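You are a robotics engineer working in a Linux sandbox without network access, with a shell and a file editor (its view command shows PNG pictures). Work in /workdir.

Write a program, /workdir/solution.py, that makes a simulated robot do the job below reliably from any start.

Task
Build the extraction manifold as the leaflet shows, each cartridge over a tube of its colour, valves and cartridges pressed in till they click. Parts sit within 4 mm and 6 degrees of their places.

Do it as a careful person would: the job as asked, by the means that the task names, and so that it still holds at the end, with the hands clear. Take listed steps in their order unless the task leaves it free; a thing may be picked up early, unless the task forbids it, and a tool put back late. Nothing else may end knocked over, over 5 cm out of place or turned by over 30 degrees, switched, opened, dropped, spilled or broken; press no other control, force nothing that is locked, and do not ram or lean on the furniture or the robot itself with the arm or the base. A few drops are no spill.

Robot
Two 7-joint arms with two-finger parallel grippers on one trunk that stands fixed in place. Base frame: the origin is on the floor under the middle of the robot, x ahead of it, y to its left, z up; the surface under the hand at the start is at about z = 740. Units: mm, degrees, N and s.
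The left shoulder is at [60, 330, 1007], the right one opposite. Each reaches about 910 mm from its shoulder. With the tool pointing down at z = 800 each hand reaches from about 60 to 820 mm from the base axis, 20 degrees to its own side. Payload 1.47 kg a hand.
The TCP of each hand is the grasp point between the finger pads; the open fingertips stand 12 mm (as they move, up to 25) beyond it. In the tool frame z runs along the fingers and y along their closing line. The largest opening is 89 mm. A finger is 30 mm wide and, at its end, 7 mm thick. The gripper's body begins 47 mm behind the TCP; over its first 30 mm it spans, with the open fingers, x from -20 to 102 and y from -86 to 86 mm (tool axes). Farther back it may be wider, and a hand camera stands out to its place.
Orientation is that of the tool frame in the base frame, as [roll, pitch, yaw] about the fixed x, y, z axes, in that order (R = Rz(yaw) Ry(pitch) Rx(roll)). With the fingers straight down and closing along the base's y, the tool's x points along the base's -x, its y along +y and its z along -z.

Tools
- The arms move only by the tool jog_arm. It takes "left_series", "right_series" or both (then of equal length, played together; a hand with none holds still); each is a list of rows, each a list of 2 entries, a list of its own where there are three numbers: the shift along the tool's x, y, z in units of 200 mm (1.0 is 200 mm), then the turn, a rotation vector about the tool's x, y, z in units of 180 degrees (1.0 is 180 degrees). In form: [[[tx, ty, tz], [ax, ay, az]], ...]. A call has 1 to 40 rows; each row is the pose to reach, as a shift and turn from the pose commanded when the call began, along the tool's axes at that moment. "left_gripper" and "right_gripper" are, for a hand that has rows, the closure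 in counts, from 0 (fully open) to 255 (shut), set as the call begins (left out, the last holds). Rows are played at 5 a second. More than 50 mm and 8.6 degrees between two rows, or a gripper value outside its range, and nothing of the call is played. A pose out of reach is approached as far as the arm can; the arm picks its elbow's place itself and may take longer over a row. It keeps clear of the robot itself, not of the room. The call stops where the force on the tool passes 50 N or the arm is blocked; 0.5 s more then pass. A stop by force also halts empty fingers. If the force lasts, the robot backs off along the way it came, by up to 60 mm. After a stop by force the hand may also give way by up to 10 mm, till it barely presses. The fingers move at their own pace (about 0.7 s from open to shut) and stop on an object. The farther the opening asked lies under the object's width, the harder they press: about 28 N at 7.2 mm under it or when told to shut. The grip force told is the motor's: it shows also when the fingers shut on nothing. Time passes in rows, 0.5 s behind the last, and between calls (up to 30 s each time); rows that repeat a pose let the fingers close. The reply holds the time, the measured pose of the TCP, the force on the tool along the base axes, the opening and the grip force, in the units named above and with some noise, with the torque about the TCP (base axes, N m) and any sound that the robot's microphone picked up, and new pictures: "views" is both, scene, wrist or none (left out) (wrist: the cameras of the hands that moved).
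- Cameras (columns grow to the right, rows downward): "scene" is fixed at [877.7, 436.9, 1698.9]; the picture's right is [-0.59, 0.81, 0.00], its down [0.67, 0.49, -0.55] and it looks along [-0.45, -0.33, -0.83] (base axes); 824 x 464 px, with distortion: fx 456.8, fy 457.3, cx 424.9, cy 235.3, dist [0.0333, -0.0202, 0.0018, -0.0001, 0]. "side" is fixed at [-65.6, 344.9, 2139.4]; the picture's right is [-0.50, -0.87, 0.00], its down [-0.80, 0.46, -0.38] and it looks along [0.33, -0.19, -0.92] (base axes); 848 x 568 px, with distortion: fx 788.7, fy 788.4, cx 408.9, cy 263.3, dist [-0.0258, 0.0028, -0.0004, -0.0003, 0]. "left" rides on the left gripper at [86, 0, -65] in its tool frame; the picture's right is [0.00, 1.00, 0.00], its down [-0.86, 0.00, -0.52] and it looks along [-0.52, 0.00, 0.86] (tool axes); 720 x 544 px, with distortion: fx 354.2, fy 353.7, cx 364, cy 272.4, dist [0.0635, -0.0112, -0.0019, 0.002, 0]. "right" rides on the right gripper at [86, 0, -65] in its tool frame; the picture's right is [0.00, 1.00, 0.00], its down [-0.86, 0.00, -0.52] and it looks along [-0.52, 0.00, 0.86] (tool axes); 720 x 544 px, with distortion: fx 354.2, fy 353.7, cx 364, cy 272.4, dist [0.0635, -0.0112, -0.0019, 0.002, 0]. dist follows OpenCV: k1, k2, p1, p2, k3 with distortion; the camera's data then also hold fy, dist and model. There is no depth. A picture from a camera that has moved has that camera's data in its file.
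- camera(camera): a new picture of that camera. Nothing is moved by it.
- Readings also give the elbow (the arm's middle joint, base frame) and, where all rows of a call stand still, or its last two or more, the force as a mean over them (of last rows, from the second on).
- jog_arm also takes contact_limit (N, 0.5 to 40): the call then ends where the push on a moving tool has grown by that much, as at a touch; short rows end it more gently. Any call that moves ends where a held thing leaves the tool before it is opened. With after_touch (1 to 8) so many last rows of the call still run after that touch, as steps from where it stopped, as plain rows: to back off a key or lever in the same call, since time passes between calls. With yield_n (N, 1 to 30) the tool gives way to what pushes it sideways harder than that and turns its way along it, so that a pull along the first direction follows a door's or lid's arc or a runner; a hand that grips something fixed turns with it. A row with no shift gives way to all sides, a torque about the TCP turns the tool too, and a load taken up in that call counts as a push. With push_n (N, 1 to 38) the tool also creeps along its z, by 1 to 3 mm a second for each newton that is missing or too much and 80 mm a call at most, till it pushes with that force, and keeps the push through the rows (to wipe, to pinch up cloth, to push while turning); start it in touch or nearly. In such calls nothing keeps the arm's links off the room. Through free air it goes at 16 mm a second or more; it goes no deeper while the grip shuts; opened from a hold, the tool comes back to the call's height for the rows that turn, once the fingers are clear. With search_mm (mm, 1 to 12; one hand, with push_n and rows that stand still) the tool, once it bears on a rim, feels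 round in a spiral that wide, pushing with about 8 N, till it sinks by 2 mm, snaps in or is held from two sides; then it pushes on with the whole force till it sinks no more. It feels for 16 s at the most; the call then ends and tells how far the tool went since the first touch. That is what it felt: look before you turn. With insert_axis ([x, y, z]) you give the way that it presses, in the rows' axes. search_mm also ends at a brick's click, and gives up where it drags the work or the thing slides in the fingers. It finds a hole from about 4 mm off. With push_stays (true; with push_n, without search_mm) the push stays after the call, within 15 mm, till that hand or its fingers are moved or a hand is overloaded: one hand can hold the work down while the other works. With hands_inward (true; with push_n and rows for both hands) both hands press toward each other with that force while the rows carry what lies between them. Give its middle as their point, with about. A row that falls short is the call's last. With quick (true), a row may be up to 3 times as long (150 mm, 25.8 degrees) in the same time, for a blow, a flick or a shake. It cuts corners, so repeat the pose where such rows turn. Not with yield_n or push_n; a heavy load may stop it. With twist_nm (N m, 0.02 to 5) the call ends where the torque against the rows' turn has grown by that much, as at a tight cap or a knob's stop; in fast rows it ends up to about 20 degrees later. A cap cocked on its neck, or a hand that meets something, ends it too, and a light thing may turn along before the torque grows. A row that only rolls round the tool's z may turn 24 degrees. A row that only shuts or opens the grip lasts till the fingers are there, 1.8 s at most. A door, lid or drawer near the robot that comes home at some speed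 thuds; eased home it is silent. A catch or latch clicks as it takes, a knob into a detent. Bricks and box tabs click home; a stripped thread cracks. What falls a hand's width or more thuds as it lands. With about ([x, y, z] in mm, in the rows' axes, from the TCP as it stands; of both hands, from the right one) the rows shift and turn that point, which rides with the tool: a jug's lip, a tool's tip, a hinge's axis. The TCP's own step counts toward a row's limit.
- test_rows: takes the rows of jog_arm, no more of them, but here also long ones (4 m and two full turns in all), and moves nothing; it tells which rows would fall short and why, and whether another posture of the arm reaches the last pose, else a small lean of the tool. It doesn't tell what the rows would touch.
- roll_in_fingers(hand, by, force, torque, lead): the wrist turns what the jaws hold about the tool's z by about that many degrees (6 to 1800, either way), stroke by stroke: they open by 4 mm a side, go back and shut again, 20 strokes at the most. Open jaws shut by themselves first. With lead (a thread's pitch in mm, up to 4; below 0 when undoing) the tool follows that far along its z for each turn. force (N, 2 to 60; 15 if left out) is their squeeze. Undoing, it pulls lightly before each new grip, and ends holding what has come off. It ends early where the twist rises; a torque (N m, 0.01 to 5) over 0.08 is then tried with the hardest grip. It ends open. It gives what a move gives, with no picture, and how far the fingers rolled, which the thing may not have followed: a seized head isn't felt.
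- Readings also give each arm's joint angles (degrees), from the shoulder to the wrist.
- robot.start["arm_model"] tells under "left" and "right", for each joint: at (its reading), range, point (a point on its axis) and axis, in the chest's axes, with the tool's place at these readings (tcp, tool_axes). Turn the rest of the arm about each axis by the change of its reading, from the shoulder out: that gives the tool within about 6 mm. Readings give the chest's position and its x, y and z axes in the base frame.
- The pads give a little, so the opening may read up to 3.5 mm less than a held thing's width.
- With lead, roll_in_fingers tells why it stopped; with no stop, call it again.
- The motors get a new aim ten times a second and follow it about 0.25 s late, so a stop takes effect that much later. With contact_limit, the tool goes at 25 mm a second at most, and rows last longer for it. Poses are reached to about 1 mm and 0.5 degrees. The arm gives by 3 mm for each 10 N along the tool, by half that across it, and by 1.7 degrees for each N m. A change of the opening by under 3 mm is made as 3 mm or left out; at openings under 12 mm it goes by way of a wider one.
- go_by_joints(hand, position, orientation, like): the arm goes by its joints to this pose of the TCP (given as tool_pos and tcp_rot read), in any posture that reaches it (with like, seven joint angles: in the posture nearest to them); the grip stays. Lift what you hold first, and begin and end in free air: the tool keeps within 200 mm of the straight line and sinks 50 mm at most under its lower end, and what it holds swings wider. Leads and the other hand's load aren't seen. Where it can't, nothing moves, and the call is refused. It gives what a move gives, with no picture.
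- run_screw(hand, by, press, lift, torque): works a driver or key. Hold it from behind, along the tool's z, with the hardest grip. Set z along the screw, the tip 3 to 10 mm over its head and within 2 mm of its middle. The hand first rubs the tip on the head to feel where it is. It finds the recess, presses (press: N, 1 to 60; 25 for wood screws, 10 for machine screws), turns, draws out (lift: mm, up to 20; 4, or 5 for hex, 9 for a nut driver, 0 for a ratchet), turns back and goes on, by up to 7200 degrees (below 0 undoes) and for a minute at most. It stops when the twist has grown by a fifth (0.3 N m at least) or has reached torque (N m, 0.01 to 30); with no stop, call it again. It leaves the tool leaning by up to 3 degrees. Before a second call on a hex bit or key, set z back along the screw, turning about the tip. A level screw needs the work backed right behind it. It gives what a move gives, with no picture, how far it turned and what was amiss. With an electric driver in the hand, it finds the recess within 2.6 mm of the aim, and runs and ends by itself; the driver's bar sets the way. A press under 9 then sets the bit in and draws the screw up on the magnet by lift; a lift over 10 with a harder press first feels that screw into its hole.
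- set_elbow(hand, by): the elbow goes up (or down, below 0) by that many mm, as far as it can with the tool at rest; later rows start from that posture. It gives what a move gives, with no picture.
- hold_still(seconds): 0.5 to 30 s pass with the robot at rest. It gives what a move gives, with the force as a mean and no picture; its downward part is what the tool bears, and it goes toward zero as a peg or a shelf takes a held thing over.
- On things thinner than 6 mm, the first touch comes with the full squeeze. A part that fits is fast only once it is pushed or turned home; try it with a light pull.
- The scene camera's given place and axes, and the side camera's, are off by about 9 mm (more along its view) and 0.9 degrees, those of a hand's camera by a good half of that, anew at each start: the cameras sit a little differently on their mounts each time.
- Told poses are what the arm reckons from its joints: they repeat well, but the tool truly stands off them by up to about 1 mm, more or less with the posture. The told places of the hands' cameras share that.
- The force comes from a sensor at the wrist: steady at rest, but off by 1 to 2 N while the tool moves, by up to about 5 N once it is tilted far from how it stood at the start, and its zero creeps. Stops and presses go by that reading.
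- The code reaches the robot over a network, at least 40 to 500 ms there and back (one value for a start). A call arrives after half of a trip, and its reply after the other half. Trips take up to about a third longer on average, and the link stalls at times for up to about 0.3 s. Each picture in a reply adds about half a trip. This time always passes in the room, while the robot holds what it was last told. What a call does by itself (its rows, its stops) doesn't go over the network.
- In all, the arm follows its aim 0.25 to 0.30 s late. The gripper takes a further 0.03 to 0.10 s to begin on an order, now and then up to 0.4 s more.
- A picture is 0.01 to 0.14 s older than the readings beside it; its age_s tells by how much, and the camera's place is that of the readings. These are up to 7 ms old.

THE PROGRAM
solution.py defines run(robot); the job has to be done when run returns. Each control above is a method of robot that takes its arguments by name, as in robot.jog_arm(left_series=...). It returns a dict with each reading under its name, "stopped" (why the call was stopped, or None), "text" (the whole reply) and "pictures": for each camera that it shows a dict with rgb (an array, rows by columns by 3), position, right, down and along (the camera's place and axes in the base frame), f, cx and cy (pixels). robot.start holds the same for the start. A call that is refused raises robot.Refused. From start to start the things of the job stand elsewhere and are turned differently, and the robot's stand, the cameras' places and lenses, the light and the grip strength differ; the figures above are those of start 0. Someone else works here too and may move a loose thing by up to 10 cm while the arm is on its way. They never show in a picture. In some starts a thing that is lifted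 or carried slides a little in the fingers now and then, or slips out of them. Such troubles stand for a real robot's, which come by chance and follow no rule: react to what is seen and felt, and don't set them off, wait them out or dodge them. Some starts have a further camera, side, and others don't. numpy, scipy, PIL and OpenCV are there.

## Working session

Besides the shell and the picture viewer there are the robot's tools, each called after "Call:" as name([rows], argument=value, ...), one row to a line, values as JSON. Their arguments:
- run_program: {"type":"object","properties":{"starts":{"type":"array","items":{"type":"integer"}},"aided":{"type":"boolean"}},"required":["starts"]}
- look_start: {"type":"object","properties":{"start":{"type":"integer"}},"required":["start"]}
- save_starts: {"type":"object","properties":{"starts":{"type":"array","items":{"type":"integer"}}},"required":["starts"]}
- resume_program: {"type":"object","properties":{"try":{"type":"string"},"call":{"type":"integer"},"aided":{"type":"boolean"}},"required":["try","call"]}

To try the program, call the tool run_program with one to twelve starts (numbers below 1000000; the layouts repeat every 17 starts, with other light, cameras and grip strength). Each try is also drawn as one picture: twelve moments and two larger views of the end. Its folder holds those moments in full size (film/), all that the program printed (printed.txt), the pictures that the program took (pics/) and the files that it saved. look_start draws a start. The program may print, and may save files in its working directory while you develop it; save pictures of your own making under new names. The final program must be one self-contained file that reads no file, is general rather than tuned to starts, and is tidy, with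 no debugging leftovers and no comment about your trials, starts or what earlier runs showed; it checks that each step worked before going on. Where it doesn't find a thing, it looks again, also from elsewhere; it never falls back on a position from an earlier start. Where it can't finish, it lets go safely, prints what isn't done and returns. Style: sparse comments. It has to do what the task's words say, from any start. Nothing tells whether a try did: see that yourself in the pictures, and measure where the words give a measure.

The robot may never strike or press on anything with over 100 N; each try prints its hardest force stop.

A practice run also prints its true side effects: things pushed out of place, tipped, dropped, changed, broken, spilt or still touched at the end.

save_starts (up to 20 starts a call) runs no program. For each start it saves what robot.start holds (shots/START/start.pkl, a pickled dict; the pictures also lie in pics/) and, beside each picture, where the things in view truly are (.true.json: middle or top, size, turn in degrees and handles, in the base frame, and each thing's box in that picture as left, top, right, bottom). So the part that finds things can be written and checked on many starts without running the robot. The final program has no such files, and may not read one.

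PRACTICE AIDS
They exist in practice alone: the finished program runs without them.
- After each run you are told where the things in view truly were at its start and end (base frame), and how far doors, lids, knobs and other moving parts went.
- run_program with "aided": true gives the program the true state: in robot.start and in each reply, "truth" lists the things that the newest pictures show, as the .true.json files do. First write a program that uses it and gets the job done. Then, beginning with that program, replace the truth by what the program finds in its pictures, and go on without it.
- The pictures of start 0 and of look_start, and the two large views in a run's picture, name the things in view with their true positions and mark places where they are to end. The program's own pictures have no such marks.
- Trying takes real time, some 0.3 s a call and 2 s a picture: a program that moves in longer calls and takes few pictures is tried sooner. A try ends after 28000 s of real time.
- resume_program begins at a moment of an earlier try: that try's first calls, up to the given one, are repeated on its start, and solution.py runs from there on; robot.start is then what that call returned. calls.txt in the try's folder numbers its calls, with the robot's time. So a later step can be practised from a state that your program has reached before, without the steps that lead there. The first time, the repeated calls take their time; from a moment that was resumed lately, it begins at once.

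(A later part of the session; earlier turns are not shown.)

```bash
cd /workdir; cat src/e_*.py src/f_*.py
```

```text
# ---------------------------------------------------------------- arms

CLUTTER = span(2000, 2000, (0, TABLE + 115))
GIVE_ALONG, GIVE_ACROSS, GIVE_OUTWARD = 0.3, 0.15, 0.2


class Setback(Exception):
    """A step that did not work out and may be tried again."""


class Chain:
    """Kinematics of one arm."""

    def __init__(self, model, chest):
        self.at, self.limits = np.array(model["at"]), np.array(model["range"])
        self.points, self.axes = chest(model["point"]), unit(model["axis"]) @ chest.R.T
        self.tool = chest @ Pose(model["tcp"], Rotation.from_matrix(np.array(model["tool_axes"]).T).as_matrix())
        self.shoulder = self.points[0]

    def forward(self, q):
        R, t = np.eye(3), np.zeros(3)
        points, axes = np.zeros((2, 7, 3))
        for i in range(7):
            points[i], axes[i] = R @ self.points[i] + t, R @ self.axes[i]
            R = R @ turn(self.axes[i], q[i] - self.at[i])
            t = points[i] - R @ self.points[i]
        return Pose(t, R) @ self.tool, points, axes

    def solve(self, pose, q):
        """Joint angles near q, with the same swivel, that are well within their limits; or None."""
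        q, free = np.array(q, float), [0, 1, 3, 4, 5, 6]
        for _ in range(25):
            tool, points, axes = self.forward(q)
            error = np.r_[pose.p - tool.p, 200 * np.radians(rotvec(pose.R @ tool.R.T))]
            if length(error) < 0.1:
                q[6] = wrap(q[6])
                margin = np.minimum(q - self.limits[:, 0], self.limits[:, 1] - q).min()
                return q if margin > 8 and q[3] > 28 else None
            J = np.c_[cross(axes, tool.p - points), 200 * axes][free].T
            step = np.degrees(J.T @ np.linalg.solve(J @ J.T + 25 * np.eye(6), error))
            q[free] += step * min(1.0, 30 / np.abs(step).max())
        return None

    def postures(self, pose):
        """Elbow-up joint angles for a pose, the most upright first."""
        wrist = pose.p - 250 * pose.R[:, 2] - self.shoulder
        reach = np.hypot(*wrist[:2])
        for swivel in (0, 25, -25, 50, -50) if reach < 800 else ():
            q = np.array([heading(wrist) * self.axes[0, 2] - swivel, (reach - 480) / 4.5, swivel,
                          np.clip(225 - reach / 4, 45, 170), 0, 70, 0])
            twist = self.forward(q)[0].R.T @ pose.R
            q[6] = heading((twist[0, 0] + twist[1, 1], twist[1, 0] - twist[0, 1]))
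            q = self.solve(pose, q * np.r_[np.ones(6), np.sign(self.axes[6] @ self.tool.R[:, 2])])
            if q is not None:
                yield q

    def reaches(self, *poses):
        """Whether the poses can be reached one from the other."""
        return any(all(self.solve(pose, q) is not None for pose in poses[1:]) for q in self.postures(poses[0]))


@functools.lru_cache(None)
def gripper_skin(width):
    boxes = gripper(width)
    return np.vstack([box.skin(8) for box in boxes[:10]] + [box.skin(18) for box in boxes[10:]])


class Arm:
    """One arm with its camera. `load` is what it holds, in the tool frame."""

    def __init__(self, robot, side, bench):
        self.robot, self.side, self.bench = robot, side, bench
        chest = Pose(robot.start["chest position"], np.array(robot.start["chest axes"]).T)
        self.chain = Chain(robot.start["arm_model"][side], chest)
        self.sign = 1 if side == "left" else -1
        self.home = Pose((330, self.sign * 540, 1090), downward(self.sign * 120))
        self.mount, self.load, self.other = np.zeros(6), None, None
        self.read(robot.start)

    def read(self, reply):
        R = Rotation.from_euler("xyz", reply[f"{self.side}_tcp_rot"], degrees=True).as_matrix()
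        self.reply, self.pose = reply, Pose(reply[f"{self.side}_tool_pos"], R)
        self.width, self.force = reply[f"{self.side}_width"], np.array(reply[f"{self.side}_ft_force"])
        self.joints = np.array(reply[f"{self.side}_joint angles"])
        if self.load and self.width < 5:
            lost, self.load = self.load, None
            raise Setback(f"the {lost} slipped out of the {self.side} hand")

    def boxes(self):
        return [box.moved(self.pose) for box in gripper(self.width)]

    def held(self):
        return self.load.at(self.pose @ self.load.pose)

    def skin(self, width=None):
        points = gripper_skin(round(self.width if width is None else width))
        return np.vstack([points, self.load.pose(self.load.shape.points)]) if self.load else points

    def nudge(self, shift=0 * Z, twist=0 * Z, width=None, step=35.0, rest=0, **options):
        """Shifts and turns the aim in a straight line (base axes); tells whether the move was stopped."""
        count = int(max(1, np.ceil(length(shift) / step), np.ceil(length(twist) / 8)))
        rows = [[(shift @ self.pose.R * k / count / 200).tolist(), (twist @ self.pose.R * k / count / 180).tolist()]
                for k in range(1, count + 1)]
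        options[f"{self.side}_series"] = rows + rows[-1:] * rest
        if width is not None:
            options[f"{self.side}_gripper"] = int(np.clip(round((89.5 - width) / 0.353), 0, 255))
        self.read(self.robot.jog_arm(**options))
        return bool(self.reply["stopped"])

    def jog(self, pose, **options):
        stopped = self.nudge(pose.p - self.pose.p, rotvec(pose.R @ self.pose.R.T), **options)
        if "contact_limit" not in options and length(pose.p - self.pose.p) > 6:
            raise Setback(f"the {self.side} hand fell short of its aim")
        return stopped

    def feel(self, pose, limit=4.0):
        """Moves slowly toward a pose until it touches something; returns the way that is left."""
        self.jog(pose, step=max(4.0, length(pose.p - self.pose.p) / 38), contact_limit=limit)
        return length(pose.p - self.pose.p)

    def grip(self, thing, widths):
        self.nudge(width=0, rest=4)
        if not widths[0] < self.width < widths[1]:
            raise Setback(f"the {self.side} hand did not get hold of the {thing}")
        self.load = thing.at(self.pose.inverse() @ thing.pose)

    def open(self, width):
        self.load = None
        self.nudge(width=width, rest=2)

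    def look(self):
        self.nudge(views="wrist", width=None if self.load else 89, rest=4 * (not self.load and self.width < 80))
        return View(self.reply["pictures"][self.side], self.mount, self.boxes()[:10])

    def obstacles(self):
        return [CLUTTER, *self.bench.boxes(), *self.other.boxes(), *(self.other.held().boxes() if self.other.load else [])]

    def above(self, pose, width=None):
        """The lowest pose straight above this one that stands in free air."""
        points, boxes, rise = pose(self.skin(width)), [CLUTTER, *self.bench.boxes()], 0.0
        while (room := clearance(points + rise * Z, boxes, 30).min()) < 27 and rise < 400:
            rise += 29 - room
        return pose + rise * Z

    def rise(self):
        pose = self.above(self.pose)
        if pose.p[2] > self.pose.p[2] + 6:
            self.jog(pose)

    def sweeps_free(self, q0, q1):
        points, count = self.skin()[::3], 3 + int(np.abs(q1 - q0) @ (1.5, 1, 1, 1, 1, 1, 0.5) / 6)
        path = np.array([self.chain.forward(q)[0](points) for q in np.linspace(q0, q1, count)])
        room = clearance(path, self.obstacles(), 20).min(1)
        return room.min() > min(18, room[0] - 3, room[-1] - 3)

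    def routes(self, goal):
        """Ways to the goal as lists of pose and joint angles, the most direct first."""
        low = min(self.pose.p[2], goal.p[2])
        home = [(self.home, q) for q in itertools.islice(self.chain.postures(self.home), 1)]
        for detour, q, level in itertools.product(([], home), list(self.chain.postures(goal))[:3], (0, 40, 90, 150, 220)):
            up, down = ([(high, self.chain.solve(high, near))] if high.p[2] > pose.p[2] + 15 else []
                        for pose, near in ((self.pose, self.joints), (goal, q))
                        for high in [pose + (low + level - pose.p[2]) * Z])
            route = up + detour + down + [(goal, q)]
            joints = [self.joints] + [q for _, q in route]
            if all(q is not None for q in joints) and all(map(self.sweeps_free, joints, joints[1:])):
                yield route

    def travel(self, goal):
        """Goes to a pose in free air by the joints."""
        self.rise()
        for refusals in range(6):
            route = next(itertools.islice(self.routes(goal), refusals, None), None)
            if route is None:
                break
            try:
                for pose, q in route:
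                    angles = Rotation.from_matrix(pose.R).as_euler("xyz", degrees=True)
                    self.read(self.robot.go_by_joints(hand=self.side, position=pose.p.tolist(),
                                                      orientation=angles.tolist(), like=q.tolist()))
                    if length(pose.p - self.pose.p) > 6:
                        raise Setback(f"the {self.side} arm was stopped on its way")
                return
            except self.robot.Refused:
                continue
        raise Setback(f"the {self.side} arm has no free way")

    def park(self):
        if length(self.pose.p - self.home.p) > 10:
            self.travel(self.home)

    def viewpoints(self, points, distance, slant, boxes):
        """Free poses that show the points, the clearest first."""
        middle = (points.min(0) + points.max(0)) / 2
        inward, options = heading(self.chain.shoulder - middle), []
        for farther, pitch, yaw in itertools.product((0, 50, 110), (0, 20, 40), range(-135, 136, 45)):
            R = downward(inward + yaw, pitch - LENS_TILT)
            eye = middle - (distance + farther) * (R @ LENS.R[:, 2])
            hidden = np.any([box.hides(eye, points) for box in (*boxes, span(1, 1, 1))], 0).mean()
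            options.append((300 * hidden + farther + 0.1 * abs(yaw) + 1.5 * abs(pitch - slant), Pose(eye - R @ LENS.p, R)))
        for _, pose in sorted(options, key=lambda option: option[0]):
            if clearance(pose(self.skin()), self.obstacles(), 30).min() > 22 and self.chain.reaches(pose):
                yield pose

    def views_of(self, points, distance=230, slant=10, boxes=(), count=2):
        """Pictures of the points from different sides."""
        self.other.park()
        views, sights = [], []
        for pose in self.viewpoints(points, distance, slant, boxes):
            sight = pose.R @ LENS.R[:, 2]
            if len(views) < count and all(sight @ other < 0.93 for other in sights):
                self.travel(pose)
                views.append(self.look())
                sights.append(sight)
            if len(views) == count:
                break
        return views
# ---------------------------------------------------------------- the bench and the grasps

class Bench:
    """What is known of the things. `built` is the tank and all that has been added to it."""

    def __init__(self):
        self.standing, self.built, self.loose = [], [], []
        self.front = None

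    def scene(self):
        return self.standing + self.built

    def boxes(self, but=None):
        return solids(thing for thing in self.scene() + self.loose if thing is not but)

    def get(self, shape):
        return next((thing for thing in self.scene() if thing.shape is shape), None)

    def remove(self, thing):
        for group in (self.standing, self.built, self.loose):
            group[:] = [other for other in group if other is not thing]

    def update(self, thing, views):
        """Corrects the place of a standing thing; returns how far it has moved."""
        whole = thing in self.built
        others = [other for other in self.scene() if other is not thing
                  and not (whole and other in self.built[:self.built.index(thing)])]
        found = find_again(thing, views, [other for other in others if not (whole and other.shape in (RACK, TUBE))])
        if found is None:
            raise Setback(f"the {thing} is not to be seen")
        change = found.pose @ thing.pose.inverse()
        moved = length(change(thing.points()) - thing.points()).max()
        for part in self.built if whole else [thing]:
            part.pose = change @ part.pose
        return moved

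    def update_manifold(self, views):
        lid = self.get(LID)
        return self.update(lid if lid in self.built else self.get(TANK), views)

    def wanted(self):
        return (VALVE, CARTRIDGE) if self.get(LID) in self.built else (VALVE, CARTRIDGE, TUBE)

    def update_loose(self, views, near, radius):
        found = find_rods(self.wanted(), views, self.scene(), near, radius)
        self.loose = [old for old in self.loose if not any(overlap(old, new) or overlap(new, old) for new in found)] + found
        return found

    def free_spots(self, near, room):
        """Bare places on the bench, the nearest first."""
        spots = plan((self.front + 190, 110), (190, 480), 20, TABLE).reshape(-1, 3)
        gaps = np.minimum(*(clearance(spots + height * Z, self.boxes()) for height in (5, 100)))
        spots, gaps = spots[gaps > room], gaps[gaps > room]
        return spots[np.argsort(length(spots - near) - 4 * np.minimum(gaps, room + 30))]


class Grasp:
    def __init__(self, arm, pose, opening, final):
        self.arm, self.pose, self.opening, self.final = arm, pose, round(opening), final

    def room(self, boxes):
        return clearance(self.pose(gripper_skin(self.opening)), boxes, 10).min()

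    def reachable(self):
        return self.arm.chain.reaches(self.pose, self.arm.above(self.pose, self.opening))


def pinch(arm, rod, yaw, lean, aside, gap, final=False):
    """A grasp of a lying rod; `yaw` counts from its axis and `aside` from its middle."""
    yaw += heading(rod.pose.R[:, 2])
    R, ahead = downward(yaw, lean), turn(Z, yaw)[:, 0]
    middle = rod.pose(rod.shape.length / 2 * Z) + aside * ahead
    offsets = rod.points() - middle
    extent = offsets[np.abs(offsets @ ahead) < 20] @ R[:, 1]
    tip = middle + R[:, 1] * (extent.max() + extent.min()) / 2 + ahead * np.clip(0.6 * lean, -12, 12)
    tip[2] = TABLE + 1.2 + 15 * abs(R[2, 0])
    shut = min(np.ptp(extent), rod.shape.length)
    return Grasp(arm, Pose(tip - fingertip(shut) * R[:, 2], R), np.ptp(extent) + 2 * gap, final)


def handover_pinch(arm, rod, gap):
    return pinch(arm, rod, 180, 0, rod.shape.length / 2 - rod.shape.across, gap, final=True)


def pinches(arm, rod):
    """All sorts of grasps of a lying rod, each with its cost."""
    for quarter, skew, lean, aside, gap in itertools.product(
            range(4), range(-40, 41, 8), (0, -15, 15, -30, 30), (0, -5, 5, -10, 10), (5, 2.5)):
        lengthwise = quarter % 2
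        sway = rod.shape.length / 2 * abs(np.sin(np.radians(skew)))
        if not lengthwise or (abs(skew) < 30 and sway + abs(aside) < 13):
            cost = (0.15 * abs(skew)) ** 2 + 0.3 * abs(lean) + (0.4 + 0.3 * lengthwise) * abs(aside) + 3 * lengthwise + 5 - gap
            yield cost, (arm, rod, 90 * quarter + skew, lean, aside, gap)


def grasp_lying(rod, arms, bench):
    """The grasp for the handover if there is room for it, else the best grasp to fetch the rod out."""
    boxes = [box for box in bench.boxes(but=rod) if box.distance(rod.pose.p) < 330]
    for arm, gap in itertools.product(arms, (8, 5)):
        grasp = handover_pinch(arm, rod, gap)
        if arm.side == "right" and grasp.room(boxes) > 2 and grasp.reachable():
            return grasp
    best, least, beyond = None, np.inf, set()
    options = [(cost + 0.01 * length(rod.pose.p - arm.chain.shoulder), terms) for arm in arms for cost, terms in pinches(arm, rod)]
    for cost, terms in sorted(options, key=lambda option: option[0]):
        if cost > least:
            break
        grasp = pinch(*terms)
        if grasp.opening > 88 or terms[:4] in beyond:
            continue
        room = grasp.room(boxes)
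        cost += 8 * max(0.0, 3 - room)
        if room > -1 and cost < least:
            if grasp.reachable():
                best, least = grasp, cost
            else:
                beyond.add(terms[:4])
    return best


def grasp_upright(rod, arms, bench):
    """A grasp from above, by the first of the arms that reaches."""
    for arm in arms:
        yaws = ([rod.pose.yaw + 180] if rod.shape.tap and arm.side == "left" else
                heading(arm.chain.shoulder - rod.pose.p) + np.array([0, 45, -45, 90, -90]))
        for yaw in yaws:
            pose = Pose(rod.pose.p + (fingertip(16) - rod.shape.depth) * Z, downward(yaw))
            grasp = Grasp(arm, pose, 2 * rod.shape.radius + 14, arm.side == "left")
            if grasp.room(bench.boxes(but=rod)) > 2 and grasp.reachable():
                return grasp
    return None
```

```bash
cd /workdir; cat src/g_*.py
```

```text
# ---------------------------------------------------------------- the job

OVERVIEW = {"left": ((300, 450, 0, 20), (300, 150, 0, 20), (600, 150, 180, 0), (600, 450, 180, 0)),
            "right": ((300, -300, 0, 20), (330, -20, 0, 20), (600, -20, 180, 0), (600, -300, 180, 0))}
CALIBRATION = ((240, 180, 0), (240, 90, 0), (260, 0, 40), (260, -90, 40), (240, -90, 5))
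OFFER = Pose((400, -63, 963), frame(Y - Z, -Y - Z))
FOOT = {RACK: 11.0, LID: 88.0}
TOP = {TUBE: 100.0, VALVE: 152.5, CARTRIDGE: 218.5}
PORTS = [(colour, x, y) for colour, x in COLUMNS.items() for y in (24.0, -24.0)]
STEPS = ([(RACK, GREY, 0, 0)] + [(TUBE, *port) for port in PORTS] + [(LID, GREY, 0, 0)]
         + [(VALVE, GREEN, x, y) for x, y in GRID] + [(CARTRIDGE, *port) for port in PORTS])


def spiral(pitch, rings):
    return np.vstack([0 * Z] + [k * pitch * spokes(6 * k, k / 2) for k in range(1, rings + 1)])


class Job:
    def __init__(self, robot):
        self.robot, self.bench = robot, Bench()
        self.left, self.right = self.arms = [Arm(robot, side, self.bench) for side in ("left", "right")]
        self.left.other, self.right.other = self.right, self.left
        self.surveys = 0

    # looking

    def overview(self):
        shift, views = spiral(30, 1)[self.surveys % 7], []
        self.surveys += 1
        for arm in self.arms:
            arm.other.park()
            for x, y, yaw, pitch in OVERVIEW[arm.side]:
                R = downward(yaw, pitch - LENS_TILT)
                arm.travel(Pose(shift + (x, y, 1160) - R @ LENS.p, R))
                views.append(arm.look())
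            if not arm.mount.any():
                views += self.calibrate(arm, views[-4:])
        return views

    def calibrate(self, arm, views):
        stand = find_by_dots(LOW_STAND, views)
        if stand is None:
            raise Setback("the valve stand is not to be seen")
        close = []
        for distance, yaw, pitch in CALIBRATION:
            R = downward(arm.sign * yaw, pitch - LENS_TILT)
            pose = Pose(stand.pose(20 * Z) - R @ LENS(distance * Z), R)
            if arm.chain.reaches(pose):
                arm.travel(pose)
                close.append(arm.look())
        if calibrate(views + close, [stand]) < 18:
            arm.mount[:] = 0
            raise Setback(f"the {arm.side} camera could not be calibrated")
        return close

    def survey(self):
        """Finds all things afresh."""
        bench, views = self.bench, self.overview()
        high = [view for view in views if view.pose.p[2] > 1100]
        if bench.built:
            bench.update_manifold(high)
        standing = []
        for shape in (LOW_STAND, HIGH_STAND, HIGH_STAND, LID, RACK, TANK, LEAFLET):
            if not any(thing.shape is shape for thing in bench.built):
                area = ((760, 200), (140, 330)) if shape is LEAFLET else ()
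                standing.append(find_standing(shape, high, standing + bench.built, *area))
                if standing[-1] is None:
                    raise Setback(f"the {shape.name} is not to be seen")
        bench.built = bench.built or [standing.pop(-2)]
        bench.standing, bench.front = standing, bench.front or standing[0].pose.p[0] - 40
        bench.loose = find_rods(bench.wanted(), views, bench.scene())

    def inspect(self, thing, distance=300):
        """Looks closely at a standing thing, following it if it was moved."""
        for _ in range(3):
            top = thing.pose(span(*thing.shape.half, (thing.shape.top - 1, thing.shape.top)).skin(60))
            if self.bench.update(thing, self.left.views_of(top, distance)) < 15:
                return
        raise Setback(f"the {thing} is not where it was")

    def inspect_rod(self, rod, arm):
        """Looks closely at a loose rod and around it; returns the rod as it is found now."""
        bench = self.bench
        shown = rod.points()[rod.shape.points[:, 2] < (28 if rod.upright else 99)]
        views = arm.views_of(shown, 230, 40 if rod.upright else 10, screens(bench.scene()))
        for stand in bench.standing:
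            if stand.shape in (LOW_STAND, HIGH_STAND) and clearance(rod.pose.p[None], stand.boxes())[0] < 90:
                bench.update(stand, views)
        bench.remove(rod)
        found = bench.update_loose(views, rod.pose(rod.shape.mark), 125)
        for new in found:
            if (new.shape, new.colour) == (rod.shape, rod.colour) and length(new.pose(new.shape.mark) - rod.pose(rod.shape.mark)) < 12:
                return new
        return None

    # taking and putting

    def pick(self, grasp, thing, widths):
        arm = grasp.arm
        arm.other.park()
        hover = arm.above(grasp.pose, grasp.opening)
        arm.travel(hover)
        arm.jog(grasp.pose + min(hover.p[2] - grasp.pose.p[2], 110) * Z, width=grasp.opening, rest=2)
        left = arm.feel(grasp.pose, 5)
        if left > 3.5:
            raise Setback(f"something is in the way of the {thing}")
        if arm.reply["stopped"]:
            arm.nudge(0.8 * Z)
        arm.grip(thing, widths)
        self.bench.remove(thing)
        arm.rise()

    def lower(self, arm, goal, rim, pitch=1.5):
        """Lowers the load through an opening `rim` above its place, trying round about if it lands on the rim."""
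        for offset in spiral(pitch, 2):
            arm.jog(goal + offset + (rim + 5) * Z)
            if arm.feel(goal + offset - 4 * Z, 5) < 4 + rim / 2:
                return
            arm.nudge(5 * Z)
        raise Setback(f"the {arm.load} does not go in")

    def let_go(self, arm, spread=9):
        thing = arm.held()
        arm.open(min(arm.width + spread, 89))
        arm.rise()
        return thing

    def aim(self, place):
        """Brings the left hand's load over its place, given in the tank's frame; returns the picture from there."""
        arm, tank = self.left, self.bench.get(TANK)
        for _ in range(3):
            arm.travel(arm.above(tank.pose @ place @ arm.load.pose.inverse()))
            view = arm.look()
            view.fingers += arm.held().boxes()
            moved = self.bench.update_manifold([view])
            view.fingers = view.fingers[:10]
            if moved < 10:
                return view
        raise Setback("the tank is not where it was")

    def handy(self, place, load, yaws):
        """The place turned by the first of the yaws at which the left hand reaches it."""
        tank = self.bench.get(TANK)
        options = [Pose(place.p, turn(Z, yaw) @ place.R) for yaw in yaws]
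        tools = [tank.pose @ option @ load.inverse() for option in options]
        for tool, option in sorted(zip(tools, options), key=lambda pair: pair[0].R[:, 0] @ (self.left.chain.shoulder - pair[0].p)):
            if self.left.chain.reaches(tool, tool + 110 * Z):
                return option
        raise Setback("the tank is out of reach")

    # rack and lid

    def put_plate(self, shape):
        arm, bench = self.left, self.bench
        thing, tank = bench.get(shape), bench.get(TANK)
        self.inspect(tank)
        self.inspect(thing)
        grasps = [Grasp(arm, thing.pose @ Pose((0, 0, shape.top + 5 + fingertip(14)), downward(yaw)), 44, True)
                  for yaw in (90, -90)]
        grasps.sort(key=lambda grasp: grasp.pose.R[:, 0] @ (arm.chain.shoulder - grasp.pose.p))
        grasp = next((grasp for grasp in grasps if grasp.reachable()), None)
        if grasp is None:
            raise Setback(f"the {thing} is out of reach")
        self.pick(grasp, thing, (9, 17))
        place = self.handy(Pose(FOOT[shape] * Z), arm.load.pose, (0, 180))
        view = self.aim(place)
        held = fit(arm.held(), [view], (2, 0.5, 2, 0.5, 2, 2), axes=arm.pose.R)
        arm.load = held.at(arm.pose.inverse() @ held.pose)
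        self.lower(arm, tank.pose @ place @ arm.load.pose.inverse(), TANK.top - FOOT[shape])
        self.let_go(arm, 30)
        bench.built.append(Thing(shape, tank.pose @ Pose(FOOT[shape] * Z)))

    # rods

    def choose(self, shape, colour):
        rods = [rod for rod in self.bench.loose if rod.shape is shape and rod.colour == colour]
        if shape is TUBE:
            return sorted(rods, key=lambda rod: length(rod.pose.p - self.left.chain.shoulder) - 1000 * rod.upright)
        return sorted(rods, key=lambda rod: -clearance(rod.points(), self.bench.boxes(but=rod), 60).min())

    def grasp_for(self, rod, arms):
        return (grasp_upright if rod.upright else grasp_lying)(rod, arms, self.bench)

    def fetch(self, shape, colour):
        """Ends with the left hand holding such a rod from above."""
        for _ in range(6):
            grasps = ((rod, self.grasp_for(rod, self.arms)) for rod in self.choose(shape, colour))
            rod, grasp = next(((rod, grasp) for rod, grasp in grasps if grasp), (None, None))
            if rod is None:
                raise Setback(f"no {Thing(shape, None, colour)} is to be had")
            rod = self.inspect_rod(rod, grasp.arm)
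            grasp = rod and (self.grasp_for(rod, [grasp.arm]) or self.grasp_for(rod, self.arms))
            if not grasp:
                continue
            self.pick(grasp, rod, (8, 90))
            if not grasp.final:
                self.relay(grasp)
            else:
                return self.hand_over() if grasp.arm is self.right else None
        raise Setback(f"no {Thing(shape, None, colour)} could be taken")

    def relay(self, grasp):
        """Puts the load where it can be taken in the right way."""
        arm, bench = grasp.arm, self.bench
        was = arm.load.at(grasp.pose @ arm.load.pose)
        if was.upright:
            return self.stand_up(arm)
        middle, boxes = was.pose(was.shape.length / 2 * Z) * (1, 1, 0) + TABLE * Z, bench.boxes()
        for spot, yaw in itertools.product(bench.free_spots(middle, was.shape.length / 2 + 25), (0, 45, -45, 90, -90, 135, -135, 180)):
            change = Pose(spot, turn(Z, yaw)) @ Pose(-middle)
            rod = was.at(change @ was.pose)
            down, up = Grasp(arm, change @ grasp.pose, grasp.opening, False), handover_pinch(self.right, rod, 8)
            near = 300 < length((spot - self.right.chain.shoulder)[:2]) < 660
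            if near and min(down.room(boxes), up.room(boxes)) > 9 and down.reachable() and up.reachable():
                arm.travel(arm.above(down.pose))
                arm.jog(down.pose + 30 * Z)
                arm.feel(down.pose - 2 * Z)
                self.let_go(arm)
                return bench.loose.append(rod)
        raise Setback(f"there is no room for the {was}")

    def stand_up(self, arm):
        """Stands the load in the free hole that is nearest to the left arm."""
        bench, shape = self.bench, arm.load.shape
        holes = [(hole, stand) for stand in bench.standing if stand.shape is (LOW_STAND if shape is VALVE else HIGH_STAND)
                 for hole in stand.places() if all(length((rod.pose.p - hole)[:2]) > 25 for rod in bench.loose)]
        for hole, stand in sorted(holes, key=lambda pair: length(pair[0] - self.left.chain.shoulder)):
            top = hole + 27 * Z if shape is VALVE else np.r_[hole[:2], TABLE + 5 + shape.length]
            goal = Pose(top + (arm.load.pose.p[2] * Z), downward(heading(arm.chain.shoulder - hole)))
            if arm.chain.reaches(goal, arm.above(goal)):
                arm.travel(arm.above(goal))
                before = stand.pose
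                bench.update(stand, [arm.look()])
                goal = stand.pose @ before.inverse() @ goal
                self.lower(arm, goal + (goal.p - goal(arm.load.pose.p)) * (1, 1, 0), hole[2] - top[2] + shape.length)
                return bench.loose.append(self.let_go(arm))
        raise Setback(f"there is no free hole for the {arm.load}")

    def hand_over(self):
        left, right = self.arms
        right.travel(OFFER)
        rod = right.held()
        axes, views = frame(right.pose.R[:, 0], -right.pose.R[:, 2]), []
        for roll in (-35, 35):
            left.travel(Pose(rod.pose.p, axes) @ Pose(-55 * Z, turn(Z, roll)))
            views.append(left.look())
        rod = measure_offered(rod, views, right.boxes(), axes)
        grip = Pose(rod.pose.p, rod.pose.R if rod.shape.tap else frame(rod.pose.R[:, 2], axes[:, 0]))
        rod, grip = rod.at(grip), grip @ Pose((rod.shape.depth - fingertip(14)) * Z)
        left.travel(grip @ Pose(-45 * Z))
        left.jog(grip @ Pose(-22 * Z), width=36, rest=3)
        if left.feel(grip) > 4:
            raise Setback(f"the left hand cannot get at the {rod}")
        left.grip(rod, (8, 23))
        right.open(right.width + 24)
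        right.nudge(-70 * right.pose.R[:, 2])
        left.nudge(-40 * left.pose.R[:, 2])
        right.park()

    def gauge(self, place):
        """Finds how the left hand holds its rod, from a touch of its tip on the bench and a picture."""
        arm, tank = self.left, self.bench.get(TANK)
        shape = arm.load.shape
        for spot in self.bench.free_spots(tank.pose.p, 60):
            goal = Pose(spot + shape.length * Z, tank.pose.R @ place.R) @ arm.load.pose.inverse()
            if clearance(goal(arm.skin()), self.bench.boxes(), 30).min() > 25 and arm.chain.reaches(goal, arm.above(goal)):
                break
        else:
            raise Setback("there is no bare place on the bench")
        arm.travel(arm.above(goal))
        arm.jog(goal + 25 * Z)
        arm.feel(goal - 15 * Z, 3)
        rod = arm.held()
        arm.load = rod.at(arm.pose.inverse() @ (rod.pose + (TABLE - rod.pose(shape.length * Z)[2]) * Z))
        arm.nudge(25 * Z)
        view = arm.look()
        rod = measure_held(arm.held(), view, arm.pose.R)
        arm.load = rod.at(arm.pose.inverse() @ rod.pose)

    def bear(self, goal, push, zero):
        """One step toward pressing down with that force, with the hand kept over its goal."""
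        arm = self.left
        force = arm.force - zero
        more = np.clip(push - force[2], -15, 6)
        outward = unit((arm.pose.p - arm.chain.shoulder) * (1, 1, 0))
        aside = (goal.p - arm.pose.p + GIVE_ACROSS * force) * (1, 1, 0) - GIVE_OUTWARD * more * outward
        arm.nudge(aside - GIVE_ALONG * more * Z, 0.7 * rotvec(goal.R @ arm.pose.R.T), rest=1)
        return (arm.force - zero)[2]

    def press(self, goal):
        arm = self.left
        arm.jog(goal + 14 * Z, rest=1)
        zero = arm.force
        arm.feel(goal, 3)
        clicked = False
        for _ in range(16):
            push = self.bear(goal, 44, zero)
            clicked = "snap" in arm.reply["text"]
            if clicked or push > 42 or arm.pose.p[2] < goal.p[2] - 4:
                break
        for _ in range(4):
            if self.bear(goal, 1, zero) < 4:
                break
        return clicked

    def put_rod(self, shape, colour, x, y):
        arm, bench = self.left, self.bench
        self.fetch(shape, colour)
        place = self.handy(Pose((x, y, TOP[shape]), downward(90)), Pose(arm.load.pose.p), (0,) if shape.tap else (0, 180))
        if shape is TUBE:
            arm.load.pose.R = np.eye(3)
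        else:
            self.gauge(place)
        view = self.aim(place)
        tank = bench.get(TANK)
        if shape is TUBE:
            rack = bench.get(RACK)
            rack.pose = fit_standing(rack, [view], tank.boxes()[:4] + arm.held().boxes(), give=1, reaches=(3, 2, 1.5, 1)).pose
            seat = rack.pose @ (place - FOOT[RACK] * Z)
            self.lower(arm, seat @ arm.load.pose.inverse(), RACK.top - 4)
        else:
            seat = tank.pose @ place
            if not self.press(seat @ arm.load.pose.inverse()):
                print("no click")
        self.let_go(arm, 7)
        bench.built.append(Thing(shape, seat, colour))

    def recover(self):
        """Sets down whatever is held and draws the hands back."""
        for arm in self.arms:
            if arm.load:
                raise RuntimeError("recover with load")
            arm.open(min(max(arm.width, 30) + 6, 89))
            arm.rise()

    def attempt(self, shape, colour, x, y):
        for tries in range(5):
            try:
                if tries:
                    self.recover()
                if tries or not self.bench.built or self.bench.built[-1].shape is LID:
                    self.survey()
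                self.put_plate(shape) if shape in FOOT else self.put_rod(shape, colour, x, y)
                return True
            except (Setback, self.robot.Refused) as setback:
                print(f"Setback with the {Thing(shape, None, colour)}: {setback}")
        return False

    def build(self):
        while steps := STEPS[len(self.bench.built[1:]):]:
            if not self.attempt(*steps[0]):
                print("Not done:", ", ".join(str(Thing(shape, None, colour)) for shape, colour, _, _ in steps))
                break
        for arm in self.arms:
            arm.park()


def run(robot):
    Job(robot).build()
```

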